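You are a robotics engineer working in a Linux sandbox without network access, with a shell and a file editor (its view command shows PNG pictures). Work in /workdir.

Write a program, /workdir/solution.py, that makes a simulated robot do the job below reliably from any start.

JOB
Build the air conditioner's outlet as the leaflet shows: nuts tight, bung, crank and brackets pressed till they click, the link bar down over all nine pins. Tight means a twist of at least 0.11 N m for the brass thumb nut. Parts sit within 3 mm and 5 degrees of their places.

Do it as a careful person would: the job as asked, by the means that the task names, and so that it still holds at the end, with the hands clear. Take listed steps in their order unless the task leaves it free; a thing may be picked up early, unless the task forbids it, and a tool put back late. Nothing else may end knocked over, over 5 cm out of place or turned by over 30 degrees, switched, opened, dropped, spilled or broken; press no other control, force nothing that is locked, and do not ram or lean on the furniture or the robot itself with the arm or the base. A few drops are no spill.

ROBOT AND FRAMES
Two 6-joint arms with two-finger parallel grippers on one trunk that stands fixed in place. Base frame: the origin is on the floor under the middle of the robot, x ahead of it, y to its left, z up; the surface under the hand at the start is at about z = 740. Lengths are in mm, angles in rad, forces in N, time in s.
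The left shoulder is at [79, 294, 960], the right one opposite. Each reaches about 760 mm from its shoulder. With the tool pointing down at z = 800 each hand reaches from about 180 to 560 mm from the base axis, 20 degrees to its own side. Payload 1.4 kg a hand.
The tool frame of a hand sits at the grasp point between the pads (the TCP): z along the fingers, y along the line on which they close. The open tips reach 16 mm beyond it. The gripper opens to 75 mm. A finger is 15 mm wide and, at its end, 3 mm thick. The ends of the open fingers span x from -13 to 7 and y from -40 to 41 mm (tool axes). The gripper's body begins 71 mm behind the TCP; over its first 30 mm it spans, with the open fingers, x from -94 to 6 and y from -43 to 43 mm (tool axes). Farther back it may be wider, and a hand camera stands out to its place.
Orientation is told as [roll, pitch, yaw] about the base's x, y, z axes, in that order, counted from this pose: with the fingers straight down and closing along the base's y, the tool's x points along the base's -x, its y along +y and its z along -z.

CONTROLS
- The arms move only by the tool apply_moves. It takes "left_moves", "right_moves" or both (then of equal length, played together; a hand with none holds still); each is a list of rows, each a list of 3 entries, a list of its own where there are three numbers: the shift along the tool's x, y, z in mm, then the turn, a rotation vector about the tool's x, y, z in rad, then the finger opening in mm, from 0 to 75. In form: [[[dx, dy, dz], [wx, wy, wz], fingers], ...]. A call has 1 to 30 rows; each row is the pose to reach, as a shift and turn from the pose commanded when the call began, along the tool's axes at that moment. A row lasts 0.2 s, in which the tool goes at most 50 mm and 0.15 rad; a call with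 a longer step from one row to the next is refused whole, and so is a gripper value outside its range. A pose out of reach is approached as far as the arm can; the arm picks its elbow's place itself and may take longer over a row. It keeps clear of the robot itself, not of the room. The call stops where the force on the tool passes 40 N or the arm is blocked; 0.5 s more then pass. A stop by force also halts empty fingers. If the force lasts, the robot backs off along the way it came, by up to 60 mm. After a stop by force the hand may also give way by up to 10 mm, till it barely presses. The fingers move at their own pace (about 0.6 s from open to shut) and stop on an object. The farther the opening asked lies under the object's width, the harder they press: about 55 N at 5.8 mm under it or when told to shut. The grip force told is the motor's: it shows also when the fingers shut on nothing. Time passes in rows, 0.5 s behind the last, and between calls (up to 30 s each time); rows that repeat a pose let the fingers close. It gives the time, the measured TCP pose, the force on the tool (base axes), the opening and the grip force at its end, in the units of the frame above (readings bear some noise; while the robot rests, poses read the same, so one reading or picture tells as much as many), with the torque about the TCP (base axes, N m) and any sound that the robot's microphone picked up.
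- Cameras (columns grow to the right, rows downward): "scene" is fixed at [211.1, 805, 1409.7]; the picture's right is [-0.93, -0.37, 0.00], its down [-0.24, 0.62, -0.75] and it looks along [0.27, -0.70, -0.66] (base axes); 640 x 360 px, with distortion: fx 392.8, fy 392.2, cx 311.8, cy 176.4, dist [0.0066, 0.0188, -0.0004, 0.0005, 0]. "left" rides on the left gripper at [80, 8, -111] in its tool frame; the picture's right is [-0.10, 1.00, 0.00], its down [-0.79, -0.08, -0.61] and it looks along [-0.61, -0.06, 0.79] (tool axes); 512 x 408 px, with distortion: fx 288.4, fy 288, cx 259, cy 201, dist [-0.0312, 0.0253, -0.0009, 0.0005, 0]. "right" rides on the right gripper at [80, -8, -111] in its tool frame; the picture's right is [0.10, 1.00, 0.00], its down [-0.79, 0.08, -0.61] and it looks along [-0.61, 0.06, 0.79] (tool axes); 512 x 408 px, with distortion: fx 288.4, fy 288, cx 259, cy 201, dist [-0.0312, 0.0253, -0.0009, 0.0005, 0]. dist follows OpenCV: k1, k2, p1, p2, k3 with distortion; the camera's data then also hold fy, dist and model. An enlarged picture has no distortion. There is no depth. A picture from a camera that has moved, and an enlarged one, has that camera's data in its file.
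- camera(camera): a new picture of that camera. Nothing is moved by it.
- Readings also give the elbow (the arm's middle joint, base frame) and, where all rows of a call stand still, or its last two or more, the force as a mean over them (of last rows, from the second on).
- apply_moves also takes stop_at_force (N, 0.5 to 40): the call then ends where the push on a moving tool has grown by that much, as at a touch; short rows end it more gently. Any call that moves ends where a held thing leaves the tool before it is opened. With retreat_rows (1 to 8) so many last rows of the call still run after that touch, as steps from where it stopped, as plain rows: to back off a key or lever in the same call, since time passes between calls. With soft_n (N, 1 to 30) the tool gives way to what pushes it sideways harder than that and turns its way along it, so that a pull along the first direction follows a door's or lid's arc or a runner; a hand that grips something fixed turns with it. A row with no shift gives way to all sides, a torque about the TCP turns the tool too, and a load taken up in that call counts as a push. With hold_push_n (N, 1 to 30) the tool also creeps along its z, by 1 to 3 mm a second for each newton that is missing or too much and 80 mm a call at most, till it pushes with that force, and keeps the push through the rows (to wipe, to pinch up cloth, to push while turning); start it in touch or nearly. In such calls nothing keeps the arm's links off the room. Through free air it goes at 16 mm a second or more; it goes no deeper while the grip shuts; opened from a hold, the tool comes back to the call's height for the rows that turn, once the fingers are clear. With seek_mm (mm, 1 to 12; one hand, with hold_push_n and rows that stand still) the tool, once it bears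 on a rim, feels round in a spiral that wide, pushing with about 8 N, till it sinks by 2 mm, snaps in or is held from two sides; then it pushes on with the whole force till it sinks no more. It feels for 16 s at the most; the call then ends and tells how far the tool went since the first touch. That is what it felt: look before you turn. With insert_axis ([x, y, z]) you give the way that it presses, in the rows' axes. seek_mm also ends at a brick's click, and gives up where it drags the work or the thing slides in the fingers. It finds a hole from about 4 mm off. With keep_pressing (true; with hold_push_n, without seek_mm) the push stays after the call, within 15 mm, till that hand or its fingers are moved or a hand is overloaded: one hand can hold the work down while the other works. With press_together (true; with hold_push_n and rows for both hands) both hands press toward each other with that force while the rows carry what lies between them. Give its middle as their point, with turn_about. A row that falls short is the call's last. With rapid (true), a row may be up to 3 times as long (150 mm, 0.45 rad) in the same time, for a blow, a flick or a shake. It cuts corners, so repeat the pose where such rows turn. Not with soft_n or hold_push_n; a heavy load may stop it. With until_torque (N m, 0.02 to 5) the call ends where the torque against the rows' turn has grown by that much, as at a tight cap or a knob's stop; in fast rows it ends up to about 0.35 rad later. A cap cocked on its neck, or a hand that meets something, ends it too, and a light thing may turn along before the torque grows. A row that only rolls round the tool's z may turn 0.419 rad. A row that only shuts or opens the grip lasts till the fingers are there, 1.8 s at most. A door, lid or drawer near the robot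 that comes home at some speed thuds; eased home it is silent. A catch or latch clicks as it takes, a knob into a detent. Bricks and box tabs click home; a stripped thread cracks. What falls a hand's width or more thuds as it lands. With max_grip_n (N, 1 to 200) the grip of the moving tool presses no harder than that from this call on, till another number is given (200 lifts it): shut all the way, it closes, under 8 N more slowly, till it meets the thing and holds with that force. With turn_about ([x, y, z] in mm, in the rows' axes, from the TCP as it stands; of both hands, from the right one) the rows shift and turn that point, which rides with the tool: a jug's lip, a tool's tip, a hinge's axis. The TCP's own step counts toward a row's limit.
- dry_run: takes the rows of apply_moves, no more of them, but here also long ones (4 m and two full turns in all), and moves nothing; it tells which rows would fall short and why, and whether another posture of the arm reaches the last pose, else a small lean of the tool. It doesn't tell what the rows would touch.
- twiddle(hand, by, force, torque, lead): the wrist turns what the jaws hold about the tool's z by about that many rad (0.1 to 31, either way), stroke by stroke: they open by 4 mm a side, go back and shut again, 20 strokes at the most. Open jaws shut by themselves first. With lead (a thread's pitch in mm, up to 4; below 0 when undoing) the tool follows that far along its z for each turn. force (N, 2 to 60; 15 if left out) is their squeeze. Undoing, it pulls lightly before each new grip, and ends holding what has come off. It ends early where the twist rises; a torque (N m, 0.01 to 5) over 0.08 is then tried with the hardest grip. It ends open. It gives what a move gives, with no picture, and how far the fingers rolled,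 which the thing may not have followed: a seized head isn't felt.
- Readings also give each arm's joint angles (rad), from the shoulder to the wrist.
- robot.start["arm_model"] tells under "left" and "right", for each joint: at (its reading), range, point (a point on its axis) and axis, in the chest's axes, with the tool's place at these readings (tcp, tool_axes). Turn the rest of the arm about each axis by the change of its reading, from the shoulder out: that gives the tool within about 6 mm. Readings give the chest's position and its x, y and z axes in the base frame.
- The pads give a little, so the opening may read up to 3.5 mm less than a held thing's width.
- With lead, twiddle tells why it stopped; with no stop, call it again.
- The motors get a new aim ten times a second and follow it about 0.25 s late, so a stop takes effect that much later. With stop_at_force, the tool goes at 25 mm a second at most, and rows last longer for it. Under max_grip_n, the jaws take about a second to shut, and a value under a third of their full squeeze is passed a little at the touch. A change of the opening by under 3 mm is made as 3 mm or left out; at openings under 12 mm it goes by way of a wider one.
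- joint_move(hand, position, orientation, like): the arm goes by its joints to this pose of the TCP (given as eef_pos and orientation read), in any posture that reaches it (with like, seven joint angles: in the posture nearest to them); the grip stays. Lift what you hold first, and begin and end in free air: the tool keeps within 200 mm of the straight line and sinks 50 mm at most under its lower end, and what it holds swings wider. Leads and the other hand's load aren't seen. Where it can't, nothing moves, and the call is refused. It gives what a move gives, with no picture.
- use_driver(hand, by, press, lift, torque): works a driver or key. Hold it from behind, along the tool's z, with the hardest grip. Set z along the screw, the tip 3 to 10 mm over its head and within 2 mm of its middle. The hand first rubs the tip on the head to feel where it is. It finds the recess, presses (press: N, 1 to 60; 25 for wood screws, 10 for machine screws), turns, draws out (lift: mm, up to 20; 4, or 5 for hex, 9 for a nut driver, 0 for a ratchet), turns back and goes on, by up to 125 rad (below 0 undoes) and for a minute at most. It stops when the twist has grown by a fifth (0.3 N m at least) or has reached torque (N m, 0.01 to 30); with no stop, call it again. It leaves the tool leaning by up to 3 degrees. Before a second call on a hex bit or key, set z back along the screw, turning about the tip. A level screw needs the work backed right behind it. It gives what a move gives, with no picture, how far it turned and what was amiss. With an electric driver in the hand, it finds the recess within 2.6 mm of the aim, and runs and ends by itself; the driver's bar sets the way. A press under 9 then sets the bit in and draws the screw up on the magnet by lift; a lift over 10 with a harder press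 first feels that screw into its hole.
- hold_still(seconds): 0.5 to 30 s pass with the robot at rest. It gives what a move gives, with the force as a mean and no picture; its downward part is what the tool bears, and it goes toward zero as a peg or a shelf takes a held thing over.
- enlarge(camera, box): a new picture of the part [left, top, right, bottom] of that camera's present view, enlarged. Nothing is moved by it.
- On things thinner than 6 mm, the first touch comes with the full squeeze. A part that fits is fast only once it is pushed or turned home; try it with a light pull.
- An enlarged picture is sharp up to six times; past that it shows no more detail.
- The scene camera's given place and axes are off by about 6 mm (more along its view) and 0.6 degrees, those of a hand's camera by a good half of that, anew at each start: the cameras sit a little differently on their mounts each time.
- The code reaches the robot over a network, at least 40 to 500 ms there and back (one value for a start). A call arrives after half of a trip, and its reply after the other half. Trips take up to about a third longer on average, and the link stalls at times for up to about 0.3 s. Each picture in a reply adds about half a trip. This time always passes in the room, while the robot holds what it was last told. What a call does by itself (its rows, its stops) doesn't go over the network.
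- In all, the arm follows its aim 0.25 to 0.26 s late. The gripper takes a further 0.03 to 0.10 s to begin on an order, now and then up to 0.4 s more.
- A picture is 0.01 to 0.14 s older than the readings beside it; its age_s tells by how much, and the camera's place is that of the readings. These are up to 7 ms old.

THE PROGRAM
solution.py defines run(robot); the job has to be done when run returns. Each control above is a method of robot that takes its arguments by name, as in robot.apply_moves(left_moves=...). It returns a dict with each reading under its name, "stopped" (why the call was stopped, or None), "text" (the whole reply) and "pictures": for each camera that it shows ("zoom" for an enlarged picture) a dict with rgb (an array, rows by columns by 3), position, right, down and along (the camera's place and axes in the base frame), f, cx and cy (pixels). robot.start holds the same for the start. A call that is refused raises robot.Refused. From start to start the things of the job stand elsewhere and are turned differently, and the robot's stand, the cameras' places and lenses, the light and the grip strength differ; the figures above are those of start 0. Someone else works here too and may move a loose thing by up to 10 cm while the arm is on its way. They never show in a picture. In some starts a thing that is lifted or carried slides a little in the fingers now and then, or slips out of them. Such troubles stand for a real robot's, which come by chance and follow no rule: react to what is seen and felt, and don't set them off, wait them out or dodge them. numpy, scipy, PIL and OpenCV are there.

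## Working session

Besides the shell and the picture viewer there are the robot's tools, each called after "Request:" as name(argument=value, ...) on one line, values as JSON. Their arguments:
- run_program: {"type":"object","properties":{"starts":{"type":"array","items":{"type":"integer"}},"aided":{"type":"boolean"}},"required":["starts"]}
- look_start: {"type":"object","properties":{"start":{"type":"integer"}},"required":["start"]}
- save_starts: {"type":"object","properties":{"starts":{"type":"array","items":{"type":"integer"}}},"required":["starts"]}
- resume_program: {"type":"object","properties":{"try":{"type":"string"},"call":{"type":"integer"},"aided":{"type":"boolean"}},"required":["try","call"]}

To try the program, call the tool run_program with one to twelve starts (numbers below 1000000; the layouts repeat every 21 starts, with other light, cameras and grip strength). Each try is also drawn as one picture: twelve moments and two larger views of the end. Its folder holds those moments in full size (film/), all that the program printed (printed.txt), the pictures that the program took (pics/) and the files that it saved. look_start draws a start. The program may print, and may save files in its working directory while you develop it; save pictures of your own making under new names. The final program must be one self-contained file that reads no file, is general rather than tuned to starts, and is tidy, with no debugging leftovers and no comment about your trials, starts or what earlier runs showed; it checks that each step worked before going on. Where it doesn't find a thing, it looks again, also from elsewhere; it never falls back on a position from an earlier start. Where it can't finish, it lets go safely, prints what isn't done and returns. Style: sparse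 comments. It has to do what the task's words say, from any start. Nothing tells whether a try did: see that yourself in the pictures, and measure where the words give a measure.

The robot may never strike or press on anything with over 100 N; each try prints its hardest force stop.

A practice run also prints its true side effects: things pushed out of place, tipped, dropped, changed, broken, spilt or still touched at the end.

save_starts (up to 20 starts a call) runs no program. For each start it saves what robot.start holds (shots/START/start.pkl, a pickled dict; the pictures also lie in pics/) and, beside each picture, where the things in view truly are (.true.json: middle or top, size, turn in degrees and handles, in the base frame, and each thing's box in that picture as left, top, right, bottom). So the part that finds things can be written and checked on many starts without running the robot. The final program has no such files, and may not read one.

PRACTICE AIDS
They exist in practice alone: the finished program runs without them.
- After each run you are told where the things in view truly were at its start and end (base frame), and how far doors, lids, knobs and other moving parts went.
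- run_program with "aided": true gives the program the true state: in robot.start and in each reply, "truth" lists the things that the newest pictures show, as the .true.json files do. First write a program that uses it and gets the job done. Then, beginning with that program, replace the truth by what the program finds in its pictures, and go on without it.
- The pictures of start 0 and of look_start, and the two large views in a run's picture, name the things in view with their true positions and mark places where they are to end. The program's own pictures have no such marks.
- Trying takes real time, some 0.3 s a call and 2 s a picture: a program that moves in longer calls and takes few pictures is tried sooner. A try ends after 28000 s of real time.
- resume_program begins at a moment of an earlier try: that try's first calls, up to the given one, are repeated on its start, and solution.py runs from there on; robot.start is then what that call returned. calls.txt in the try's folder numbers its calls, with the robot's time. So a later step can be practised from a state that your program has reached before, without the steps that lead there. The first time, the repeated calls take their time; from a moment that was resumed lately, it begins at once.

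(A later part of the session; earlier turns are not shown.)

```bash
cd /workdir; wc -l src/*.py; cat src/job.py
```

```text
   168 src/arm.py
   216 src/belief.py
   100 src/dbg.py
    59 src/e1.py
   631 src/job.py
   176 src/kin.py
   187 src/parts.py
   521 src/plan.py
   441 src/scene.py
   340 src/see.py
    29 src/x0.py
    24 src/x1.py
    18 src/x10.py
    53 src/x11.py
    17 src/x2.py
    37 src/x3.py
    17 src/x4.py
    24 src/x5.py
    15 src/x6.py
    24 src/x7.py
    22 src/x8.py
    41 src/x9.py
    46 src/xl.py
    73 src/xs.py
  3279 total


# ---------------------------------------------------------------- the job

PARKED = ((220, 500, 990), 30)
FINGER_VIEWS = (((420, 100, 900), -10, 10), ((400, 200, 900), -30, 10), ((440, 40, 900), -20, 20))
SURVEY = (((400, 150, 980), -10, 10), ((480, 40, 1000), -50, 20, 20), ((450, 250, 1000), -60, 10, 10),
          ((400, 170, 990), -80, -10, 10), ((310, 240, 990), -40), ((215, 200, 980), -90),
          ((420, 440, 1010), -80, -20, 10), ((460, 390, 990), 110, -10, -10), ((370, 320, 980), 120, 0, -10),
          ((215, 330, 980), 90))
SNAP_TRAVEL = {BUNG: 4.5, CRANK: 3.0, BRACKET: 3.0}
# Where a hole is sought, along and across the camera's line of sight, which the pictures tell least about.
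NUDGES = ((0, 0), (0, 0), (-2.2, 0), (1.8, 0), (-4.4, 0), (0, 1.3), (0, -1.3), (3.8, 0), (-1, 0))
# Sideways shift and rise, counted from the rim, of a part that feels for its hole.
SPIRAL = ([((0.5 + i / 18) * circle(1, 6)[i % 6], 0.5 - i / 8) for i in range(24)] +
          [(np.zeros(2), z) for z in (-3, -3.7, -4.4, -5, -5.1, -5)])
AXES = np.vstack([np.eye(3), -np.eye(3)])


class Trouble(Exception):
    """Something didn't go as it was meant to."""


def mirrored(hand, p, yaw, pitch=0, roll=0):
    s = SIDE[hand]
    return aimed((p[0], p[1] * s, p[2]), yaw * s, pitch, roll * s)


def surroundings(kind, T, margin):
    box = np.stack(np.meshgrid(*zip(kind.low - margin, kind.high + margin)), -1).reshape(-1, 3)
    return apply(T, box)


def misfit(kind, T, goal):
    """How far the part's foot lies beside its goal and over it, each at worst."""
    foot = level(oblong(kind.low[0], kind.high[0], kind.low[1], kind.high[1]) * (1 if kind in (BAR, LOUVRE) else 0.5), 0)
    d = apply(T, foot) - apply(goal, foot)
    return np.hypot(d[:, 0], d[:, 1]).max(), d[:, 2].max()


def in_place(kind, T, seat):
    d = inv(seat) @ T
    yaw = wrap(heading(d) / DEG, kind.turn) if kind.turn else 0
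    beside, over = misfit(kind, d, rot_z(heading(d) - yaw * DEG))
    return beside < 2.7 and over < 2.5 + LEFT_AT[NUT] * (kind is NUT) and abs(yaw) < 4 and tilt(d) < 4.5 * DEG


class Job:
    def __init__(self, robot):
        self.belief = Belief(robot.start)
        self.scene = Scene(self.belief)
        self.planner, self.refused = Planner(self.scene), robot.Refused
        self.arms = {hand: Arm(robot, hand, self.belief) for hand in SIDE}
        self.lost, self.searches = collections.defaultdict(list), -1
        self.busy = sorted(SIDE, key=lambda hand: abs(self.arms[hand].read[1, 3]))

    # ------------------------------------------------------------ getting about

    def use(self, hand):
        """That arm, with the other one out of its way."""
        for other in [h for h in self.busy if h != hand]:
            self.travel(self.arms[other], mirrored(other, *PARKED), 75)
            self.busy.remove(other)
        self.busy = [hand] * (hand is not None)
        return self.arms.get(hand)

    def travel(self, arm, T, opening=None):
        for _ in range(3):
            way = self.planner.way(arm, T, opening or 0)
            if arm.swing(way[:-1]) and arm.swing(way[-1:], 4, opening):
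                return arm.trim()
            if arm.held:
                self.check_load(arm)
        raise Trouble('the arm was stopped on its way')

    def go(self, arm, T, step, stir=0, **how):
        if not arm.line(T, step, stir, **how):
            if arm.held:
                self.check_load(arm)
            raise Trouble('the arm was stopped')

    def hover(self, arm, T, step=6, **how):
        self.go(arm, T, step, 6, **how)
        if arm.force[2] < 4:
            arm.trim()

    def hit(self, arm, T):
        """Brings the tool to T, and rather a little too low than too high."""
        lower = 0.0
        for _ in range(4):
            miss = (arm.pose() - T)[:3, 3]
            if np.hypot(*miss[:2]) < 0.9 and -1.5 < miss[2] < 0.4 + lower / 2:
                return
            lower = np.clip(lower + 0.6 * miss[2], 0, 1.5)
            self.go(arm, raised(T, -lower), 2, 5)

    # ------------------------------------------------------------ looking

    def calibrate(self, arm):
        for view in FINGER_VIEWS:
            self.travel(arm, mirrored(arm.hand, *view), 75)
            views = [arm.look()] + [arm.look(apply(arm.pose(), [(0, y, 4)]), 4) for y in (-38, 38)]
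            if self.belief.match_fingers(arm.hand, views):
                return
        raise Trouble('the fingers do not show in their camera')

    def survey(self, first=False):
        views = []
        for hand in sorted(SIDE, key=lambda h: h not in self.busy):
            arm = self.use(hand)
            if first:
                self.calibrate(arm)
            for view in SURVEY:
                self.travel(arm, mirrored(hand, *view), 75)
                views.append(arm.look())
        self.scene.study(views)
        if self.scene.base is None:
            raise Trouble('the base was not found')

    def approach(self, hand, p, which=0, wide=False):
        """Brings a camera, if it can be that hand's, close to p; which tells from which side."""
        options = []
        for hand in sorted(SIDE, key=lambda h: h != hand):
            if len(options) <= which:
                options += [(hand, T) for T in self.planner.vantages(hand, p, wide)]
        if not options:
            raise Trouble('no camera gets near enough')
        hand, T = options[which % len(options)]
        arm = self.use(hand)
        self.travel(arm, T, 75)
        return arm

    def spot(self, view, board, slip=None):
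        """Whether the board shows in the picture; where the louvre hides the base, the link bar stands in for it."""
        good = False
        if view.load and view.load.kind is LOUVRE and board.kind is BASE:
            for bar in [t for t in self.scene.all(BAR) if t.seat is not None]:
                self.belief.put(bar, board.T @ bar.seat, (0.7, 0.5, 0.5, 1, 0.2, 0.15), board.T, board)
                good = self.scene.see(view, bar, 0.7).good
                self.belief.forget(bar)
        return self.scene.see(view, board, 0.6, None if good else slip).good or good

    def sight(self, arm, board):
        """Makes sure of where the base or a block lies; says whether it is about where it was."""
        self.belief.loosen(board, (1.5, 1.5, 0, 0, 0, 0.5))
        if self.spot(arm.look(), board, (8, 8, 0, 0, 0, 3)):
            return True
        for view in SURVEY[:4]:
            self.travel(arm, mirrored(arm.hand, *view))
            view = arm.look()
            if self.scene.find_large(board.kind, [view], 0.6) and self.scene.see(view, board, 0.65).good:
                break
        return False

    def inspect(self, thing, hand):
        """Makes sure where and how a loose part lies; what isn't plain must be borne out from another side."""
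        kind, guessed = thing.kind, False
        for which in range(4 if kind in SMALL else 2):
            arm = self.approach(hand, thing.middle(), which)
            view = arm.look()
            self.scene.review(view)
            if thing not in self.scene.things:
                break
            if kind in SMALL:
                view = arm.look(thing.middle() + (kind.radius + 18) * AXES, 4)
            if thing.lodged or kind not in SMALL:
                self.belief.loosen(thing, (2, 2, 0.2, 0.3, 0.3, 4) if kind in SMALL else (4, 4, 1, 0.5, 0.3, 1))
            if (thing.lodged or kind not in SMALL or guessed) and self.scene.see(view, thing, 0.62 if guessed else 0.7).good:
                return
            guessed = kind in SMALL and self.scene.examine(view, thing)
            if guessed and (thing.worth > 1.25 or which == 3):
                return
        self.scene.mistaken.append((kind, thing.middle()))
        self.scene.forget(thing)
        raise Trouble('the %s is not where it seemed to be' % kind.name)

    def search(self, kind):
        """Looks for a missing part, first around where one was lost."""
        for p in self.lost[kind][::-1][:2] * 2:
            if self.scene.missing(kind):
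                self.searches += 1
                view = self.approach(nearest_hand(p), p, self.searches % 4, True).look()
                self.scene.review(view)
                if kind in SMALL:
                    self.scene.find_small([view], True)
                else:
                    any(self.scene.find_large(kind, [view], 0.7, fallen) for fallen in (None, 6, 28, 62))
        if not self.scene.loose(kind):
            self.survey()

    def check_load(self, arm, view=None, touched=True):
        """Sees how the part sits in the fingers now; it turns far only where it has touched something."""
        thing = arm.held
        if arm.dropped or arm.width < arm.grip_width / 2:
            self.belief.reframe(thing, arm.hand, arm.q, arm.pose(), False)
            self.scene.forget(thing)
            arm.held = None
            arm.line(raised(arm.pose(), 30), 8, 2)
            raise Trouble('the %s has slipped out of the fingers' % thing.kind.name)
        view = view or arm.look(surroundings(thing.kind, arm.pose() @ thing.T, 8))
        self.belief.loosen(thing, (0.15, 0.05, 0.15, 0.1, 0.4, 0.1), np.zeros(3))
        return self.scene.see(view, thing, 0.5, (3, 0.3, 3, 1, 8 if touched else 3, 1))

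    def read_seat(self, arm, thing, guess):
        """Where the part sits on the base as this camera sees it, or None if it doesn't show there."""
        base, kind = self.scene.base, thing.kind
        view = arm.look(surroundings(kind, base.T @ guess, 16), 4)
        self.scene.see(view, base, 0.6)
        spread = (1.5, 1.5, 3, 1.5, 1.5, 4 if kind.turn else 0.1) if kind in SMALL else (1.5, 1.5, 3, 2, 0.8, 0.4)
        self.belief.put(thing, base.T @ guess, spread, base.T, base)
        found = self.scene.see(view, thing, 0.6, (0, 0, 0, 0, 0, 20) if kind in (VANE, CRANK) else None)
        return inv(base.T) @ thing.T if found.good else None

    def measure(self, hand, thing, guess, seat):
        """The part's pose on the base; a doubtful one is looked at again from elsewhere."""
        sits = None
        for which in range(-1, 3):
            p = apply(self.scene.base.T @ guess, thing.kind.middle)
            if which >= 0 or hand in self.busy and self.arms[hand].sees(p):
                arm = self.arms[hand] if which < 0 else self.approach(hand, p, which)
                seen = self.read_seat(arm, thing, guess) if self.sight(arm, self.scene.base) else None
                if seen is not None and (sits is not None or in_place(thing.kind, seen, seat)):
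                    return seen
                sits = sits if seen is None else seen
        return sits

    # ------------------------------------------------------------ picking and placing

    def pick(self, arm, thing, leg):
        kind, grip = thing.kind, thing.T @ leg.G
        opening = self.planner.opening(thing, grip, leg.first_clear)
        clear = apply(thing.T, kind.shape.corners)[:, 2].max() - apply(grip, CLOUD)[:, 2].min() + 5
        self.travel(arm, raised(grip, clear + 25), min(leg.width + 40, 75))
        for rise in (clear, 0):
            found = self.scene.see(arm.look(surroundings(kind, thing.T, 15), 4), thing, 0.45)
            if found.shown and not found.good:
                raise Trouble('the %s does not lie as it did' % kind.name)
            if rise:
                self.hover(arm, raised(thing.T @ leg.G, rise), 12, opening=opening)
        self.go(arm, thing.T @ leg.G, 5, 6)
        self.scene.see(arm.look(surroundings(kind, thing.T, 8)), thing)
        self.hit(arm, thing.T @ leg.G)
        self.belief.reframe(thing, arm.hand, arm.q, arm.pose(), True)
        arm.held, arm.dropped, thing.lodged = thing, False, False
        arm.fingers(0, max_grip_n=200)
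        arm.grip_width = arm.width
        centre = apply(thing.T, leg.centre)
        thing.T = shift(y=-centre[1]) @ thing.T
        self.belief.loosen(thing, (0.4, 0.2, 0.4, 1, 2, 1.5), centre)
        if not -3.6 < arm.width - leg.width < 1.5 or arm.width < 0.7:
            self.release(arm, max(leg.first_clear, arm.width))
            raise Trouble('the fingers did not close on the %s' % kind.name)
        start = arm.pose()
        self.go(arm, raised(start, 14), 3.5)
        self.go(arm, raised(start, 40), 13, 2)
        found = self.check_load(arm)
        if found.amount > 25 and found.score < 0.25:
            self.go(arm, raised(start, 14), 13)
            arm.line(start, 3.5, 2)
            self.release(arm, leg.first_clear)
            raise Trouble('the %s has turned in the fingers' % kind.name)

    def release(self, arm, clear):
        thing, T = arm.held, arm.pose()
        self.belief.reframe(thing, arm.hand, arm.q, T, False)
        self.belief.loosen(thing, (1, 1, 2, 2, 2, 2 * bool(thing.kind.turn)))
        arm.held = None
        arm.fingers(self.planner.opening(thing, T, clear), 2)
        arm.line(raised(T, 35), 7, 2)

    def watch(self, arm, anchor, goal, touched=False):
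        """One picture of the held part together with where it is to go."""
        thing = arm.held
        view = arm.look(np.vstack([surroundings(thing.kind, T, 14) for T in (arm.pose() @ thing.T, goal)]), 3.5)
        if anchor:
            self.spot(view, anchor)
        self.check_load(arm, view, touched)

    def place(self, arm, site, onto):
        """Lowers the held part onto the site, or into it."""
        thing, kind, entry = arm.held, arm.held.kind, site.entry
        seated = site.anchor is self.scene.base
        clicks = seated and kind in CLICKING
        last = SNAP_TRAVEL[kind] if clicks else LEFT_AT[kind] - 0.7 if seated else 0.3
        nudge = np.zeros(2)

        def goal(rise=0.0, aside=0.0):
            return shift(*nudge + aside) @ self.planner.world(site) @ shift(z=rise) @ onto

        def aim(*how):
            return goal(*how) @ inv(thing.T)

        def offset():
            return misfit(kind, arm.pose() @ thing.T, goal())

        def depth():
            with self.belief.trial():
                self.belief.loosen(site.anchor, (2, 2, 3, 1, 1, 1), goal()[:3, 3])
                self.watch(arm, site.anchor, goal(), True)
                beside, over = offset()
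            return entry - over, beside

        def arrive():
            for _ in range(2):
                if not self.planner.possible(arm, aim(last)):
                    raise Trouble('the %s does not get to its place as it is held' % kind.name)
                self.travel(arm, raised(aim(), entry + 25))
                if not site.anchor or self.sight(arm, site.anchor):
< truncated lines 335-336 >
...s not lie as it did' % site.anchor.kind.name)

        arrive()
        self.watch(arm, site.anchor, goal())
        if not entry:
            self.hover(arm, raised(aim(), 8), 8)
            self.watch(arm, site.anchor, goal())
            return arm.line(raised(aim(), -0.7), 1.5, 3)
        misses = presses = 0
        while misses < len(NUDGES) and presses < 3 and self.planner.possible(arm, aim(last)):
            ray = unit((goal() - aim() @ self.belief.mount(arm.hand))[:2, 3])
            nudge = NUDGES[misses] @ vec(ray, (-ray[1], ray[0]))
            for _ in range(3):
                command = arm.aim(aim(entry + 3))
                self.hover(arm, aim(entry + 3))
                self.watch(arm, site.anchor, goal(), misses + presses > 0)
                if gap(command, arm.aim(aim(entry + 3)))[0] < 1.5 and offset()[0] < 2:
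                    break
            if misses + presses:
                arm.play([arm.aim(aim(entry + rise, aside)) for aside, rise in SPIRAL])
            dip = 5 if kind in SMALL else 8
            arm.line(aim(entry - dip), 1.5, 3)
            sunk, beside = depth()
            inside = sunk > 3 or clicks and kind is BUNG and sunk > 0.3 and beside < 2.5
            if not inside and sunk > 1.2:
                arm.line(aim(entry - dip - 2.5), 1.5, 3)
                inside = depth()[0] > max(3.5, sunk + 1.2)
            if inside:
                arm.line(aim(last), 2, 3)
                thing.fast = clicks and arm.press((arm.pose() @ thing.T)[:3, 3], 35, SNAP_TRAVEL[kind] + 1)
                if thing.fast or not clicks:
                    return
            misses, presses = misses + (not inside), presses + bool(inside)
            self.go(arm, aim(entry + 6), 3)
            self.hover(arm, arm.spun(aim(entry + 12), 0.006), 3)
            if not self.sight(arm, site.anchor):
                arrive()
        raise Trouble('the %s does not go in' % kind.name)

    def leave(self, arm, leg):
        thing, site = arm.held, leg.site
        self.place(arm, site, leg.onto)
        self.release(arm, leg.last_clear)
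        thing.lodged = site.entry > 0
        if thing.lodged:
            T = self.planner.world(site)
            self.belief.put(thing, T @ leg.onto, (0.5, 0.5, 0.4, 0.4, 0.4, 2), T, site.anchor)

    def put_down(self, arm, leg, home, spare_seats):
        """Leaves the held part in a safe place, or else on what lies under it."""
        for refuge in self.planner.refuges(arm, leg, home, spare_seats):
            with contextlib.suppress(Trouble):
                return self.leave(arm, refuge)
            if not arm.held:
                return
        relief, T = self.planner.relief(), arm.pose()
        height = min(relief.over(apply(T @ arm.held.T, arm.held.kind.shape.points), 0), relief.room(T[None], arm.width)[0])
        arm.line(raised(T, -max(height, 0)), 4, 3)
        self.release(arm, leg.first_clear)

    def carry(self, thing, leg, spare_seats):
        """One pick and place."""
        arm, home = self.use(leg.hand), self.planner.home(thing)
        try:
            self.pick(arm, thing, leg)
            arm.clicked = False
            self.leave(arm, leg)
        except Trouble:
            self.planner.shun(leg)
            if arm.held:
                self.put_down(arm, leg, home, spare_seats)
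            raise

    def drag(self, thing, moves):
        """Presses the shut fingertips on the thing and draws it over the table, if there is a way to."""
        plan = self.planner.pull(thing, moves)
        if plan is None:
            return False
        hand, T, move = plan
        arm, touch = self.use(hand), inv(thing.T) @ T
        arm.fingers(0)
        self.travel(arm, raised(T, 25))
        self.scene.see(arm.look(surroundings(thing.kind, thing.T, 15), 4), thing)
        self.hover(arm, raised(thing.T @ touch, 3))
        T = raised(thing.T @ touch, -6)
        if arm.line(T, 2, 3):
            arm.line(pose(move) @ T, 3, 4)
        arm.line(raised(arm.pose(), 30), 5, 2)
        self.belief.put(thing, pose(move) @ thing.T, (8, 8, 0.2, 0.05, 0.05, 4))
        thing.lodged = False
        return True

    def slide(self, far):
        """Takes hold of the base and slides it that much nearer, if there is a way to."""
        base, plan = self.scene.base, self.planner.haul(far)
        if plan is None:
            return False
        hand, G, width = plan
        arm, opening = self.use(hand), self.planner.opening(base, base.T @ G, width)
        arm.fingers(opening)
        self.travel(arm, raised(base.T @ G, 45))
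        for rise in (18, 0):
            if not self.sight(arm, base):
                raise Trouble('the base does not lie as it did')
            self.hover(arm, raised(base.T @ G, rise))
        self.hit(arm, base.T @ G)
        arm.fingers(0, max_grip_n=200)
        goal = T = shift(-far) @ base.T @ G
        for _ in range(3 * (abs(arm.width - width) < 4)):
            if not arm.line(T, 3, 4) or gap(goal, arm.pose())[0] < 2.5:
                break
            T = shift(*np.clip(goal - arm.pose(), -8, 8)[:2, 3]) @ T
        if abs(arm.width - width) < 4:
            self.belief.put(base, shift(*(arm.pose() - base.T @ G)[:2, 3]) @ base.T, (5, 5, 0.2, 0.05, 0.05, 3))
        arm.line(arm.pose(), 3, 3)
        arm.fingers(opening, 2)
        arm.line(raised(arm.pose(), 45), 6, 2)
        self.sight(arm, base)
        for other in self.scene.all(RACK) + self.scene.loose(BAR) + self.scene.loose(LOUVRE):
            self.scene.forget(other)
        self.survey()
        return True

    def make_room(self):
        """The base is best moved while it is still bare."""
        for spare in (32, 0, 0, 0):
            try:
                far = self.planner.late_shortfall(spare)
                if not far or not self.slide(far + 8):
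                    return
            except Trouble as trouble:
                print('again:', trouble)

    def bring_near(self, thing, goal):
        """Where no grip serves, draws the base nearer, or else the part."""
        far = self.planner.shortfall(thing, goal)
        return self.slide(far + 8) if far else self.drag(thing, self.planner.shifts(thing))

    # ------------------------------------------------------------ nuts

    def tighten(self, nut, seat):
        base = self.scene.base
        plan = self.planner.stroke(nut, apply(base.T @ seat, (0, 0, 9.8)))
        if plan is None:
            raise Trouble('there is no room to turn the nut')
        hand, pitch, pad, first, last = plan
        arm, height = self.use(hand), (nut.seat - seat)[2, 3]

        def stud():
            return apply(base.T @ seat, (0, 0, 0))[:2]

        def grip(yaw, at, lower=0.0):
            return aimed((*at, TABLE + seat[2, 3] + height + 9.8 - lower), yaw, pitch) @ pose(-pad)

        def sweep(a, b, step):
            return np.linspace(a, b, math.ceil(abs(a - b) / step) + 1)[1:]

        def sight():
            nonlocal height
            if not self.sight(arm, base):
                raise Trouble('the base does not lie as it did')
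            sits = self.read_seat(arm, nut, raised(seat, height))
            self.belief.forget(nut)
            if sits is not None:
                height = (sits - seat)[2, 3]
            nut.seat = raised(seat, height)

        def wrench(yaws, at):
            """Turns on with the hardest grip, leaning on the nut; says whether the twist has risen far enough."""
            def leaning(yaw, push):
                q = joints(hand, arm.aim(grip(yaw, at)))
                return forward(hand, q + push * arm.leverage(q, vec(*at, TABLE + seat[2, 3])) * self.belief.flex(hand))

            before = heading(base.T)
            arm.fingers(0, max_grip_n=200)
            arm.play([leaning(yaws[0], push) for push in (3, 6, 9, 11, 12, 13, 14)])
            stopped = not arm.play([leaning(yaw, 14) for yaw in yaws], until_torque=0.18)
            twist = arm.reply[hand + '_ft_torque'][2]
            arm.fingers(NUT_OPENING, 2)
            arm.line(raised(arm.pose(), 30), 8, 2)
            self.sight(arm, base)
            return stopped or twist > 0.24 or abs(wrap(heading(base.T) - before)) > 2.5 * DEG

        self.travel(arm, raised(grip(first, stud()), 25), NUT_OPENING)
        sight()
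        at, drift, span = None, np.zeros(2), 8
        for _ in range(int(3600 / (first - last)) + 6):
            self.hover(arm, grip(first, stud()), 5)
            sight()
            self.hit(arm, grip(first, stud()))
            arm.fingers(0, max_grip_n=20)
            # A stroke that dragged the base is steered the other way next time.
            drift = drift if at is None else np.clip(drift + 0.6 * (stud() - at), -3, 3)
            at = stud()
            free = arm.play([arm.aim(grip(yaw, at - drift * (first - yaw) / (first - last), (first - yaw) / 360))
                             for yaw in sweep(first, last, 7)], until_torque=0.09)
            now = first - wrap(first - heading(arm.pose() @ DOWN) / DEG - 90, 360) - 90
            height -= (first - now) / 360
            if not free and height < 1.8 and now - span > last:
                nut.fast = wrench(sweep(now + 1.5, now - span, 1.5), at)
                if nut.fast:
                    return
                at, span = None, min(span + 4, (first - last) / 2)
                self.travel(arm, raised(grip(first, stud()), 25))
            else:
                arm.fingers(NUT_OPENING)
                arm.play([arm.aim(grip(yaw, stud())) for yaw in sweep(now, first, 7.5)])
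        raise Trouble('the nut does not come tight')

    # ------------------------------------------------------------ steps

    def occupant(self, task):
        return next((t for t in self.scene.all(task.kind) if t.seat is not None and gap(t.seat, task.seat)[0] < 12), None)

    def done(self, task):
        thing = self.occupant(task)
        return thing is not None and (thing.fast or task.kind not in CLICKING + (NUT,))

    def target(self, task):
        """The task's seat; the crank's follows the motor, which has some play on its studs."""
        motor = self.occupant(TASKS[1])
        if task.kind is CRANK and motor:
            self.settle(nearest_hand(motor.middle()), motor, motor.seat, motor.seat)
            return shift(*motor.seat[:2, 3], task.seat[2, 3])
        return task.seat

    def settle(self, hand, thing, guess, seat):
        """Measures a part on the base, and counts it as fitted or as loose."""
        thing.seat = guess
        sits = self.measure(hand, thing, guess, seat)
        held_fast = thing.fast or thing.kind is MOTOR and any(nut.fast for nut in self.scene.all(NUT))
        if not held_fast and (sits is None or not in_place(thing.kind, sits, seat)):
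            thing.seat, thing.lodged = None, sits is not None
            self.belief.put(thing, self.scene.base.T @ (guess if sits is None else sits), (1, 1, 1, 1, 1, 2), on=self.scene.base)
            raise Trouble('the %s does not sit in its place' % thing.kind.name)
        thing.seat = guess if sits is None else sits
        self.belief.forget(thing)

    def choose(self, kind, goal):
        """The loose part to take next, and a hand to look at it: one that lies on the base or will be hidden behind it goes first."""
        options = []
        for thing in self.scene.loose(kind):
            leg = self.planner.leg(thing, goal, detours=False)
            far = gap(thing.T, self.planner.world(goal))[0]
            in_way = any(t.kind is BASE and inside > -10 for t, inside in self.scene.beneath(thing.middle()))
            p, base = thing.middle(), self.scene.base.T
            behind = p[0] > base[0, 3] and abs(apply(inv(base), p)[0]) < BASE.high[0]
            hand = leg.hand if leg else nearest_hand(p)
            options.append(((leg.cost if leg else 50) + far / 500 - 200 * in_way - 100 * behind, thing, hand))
        return min(options, key=lambda o: o[0])[1:]

    def fit(self, task):
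        kind, thing, troubles = task.kind, None, 0
        goal = Site(self.target(task), self.scene.base, task.entry, 0)
        spare = [t.seat for t in TASKS if t.kind is kind and t is not task and not self.occupant(t)]
        self.planner.shunned.clear()
        for _ in range(24):
            try:
                if kind is NUT and self.occupant(task):
                    self.tighten(self.occupant(task), task.seat)
                if self.done(task) or troubles > 8:
                    break
                if thing not in self.scene.things:
                    self.search(kind)
                    if not self.scene.loose(kind):
                        raise Trouble('no %s is to be seen' % kind.name)
                    thing, hand = self.choose(kind, goal)
                self.inspect(thing, hand)
                leg = self.planner.leg(thing, goal, spare)
                if leg is None and self.bring_near(thing, goal):
                    continue
                leg = leg or self.planner.leg(thing, goal, spare, give=6.0)
                if leg is None:
                    raise Trouble('no grip reaches the %s and its place' % kind.name)
                hand = leg.hand
                self.carry(thing, leg, spare)
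                if leg.site is goal:
                    self.settle(hand, thing, raised(goal.T @ leg.onto, LEFT_AT[NUT] * (kind is NUT)), task.seat)
            except Trouble as trouble:
                print('again:', trouble)
                troubles += 1
                if thing and thing not in self.scene.things:
                    self.lost[kind].append(vec(*thing.middle()[:2], TABLE))
                    thing = None
        if not self.done(task):
            raise Trouble('the %s could not be fitted' % kind.name)

    def recheck(self, kind):
        """Parts that only stand in their holes may have been turned or lifted since; says whether all still sit."""
        tasks = [t for t in TASKS if t.kind is kind]
        for task in tasks:
            thing = self.occupant(task)
            try:
                self.settle(self.busy[0], thing, thing.seat, task.seat)
            except Trouble as trouble:
                print('again:', trouble)
        return all(map(self.done, tasks))

    def assemble(self):
        """Takes the steps that are open; says whether the earlier ones have held."""
        for task in [t for t in TASKS if not self.done(t)]:
            if task.kind is BAR and not self.recheck(VANE):
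                return False
            self.fit(task)
        return self.recheck(BAR)

    def run(self):
        try:
            self.use(None)
            self.survey(True)
            self.make_room()
            any(self.assemble() for _ in range(6))
        except (Trouble, self.refused) as trouble:
            print('stopped:', trouble)
        for task in TASKS:
            if not self.done(task):
                print('not done:', task.kind.name)
        self.use(None)


def run(robot):
    Job(robot).run()
```

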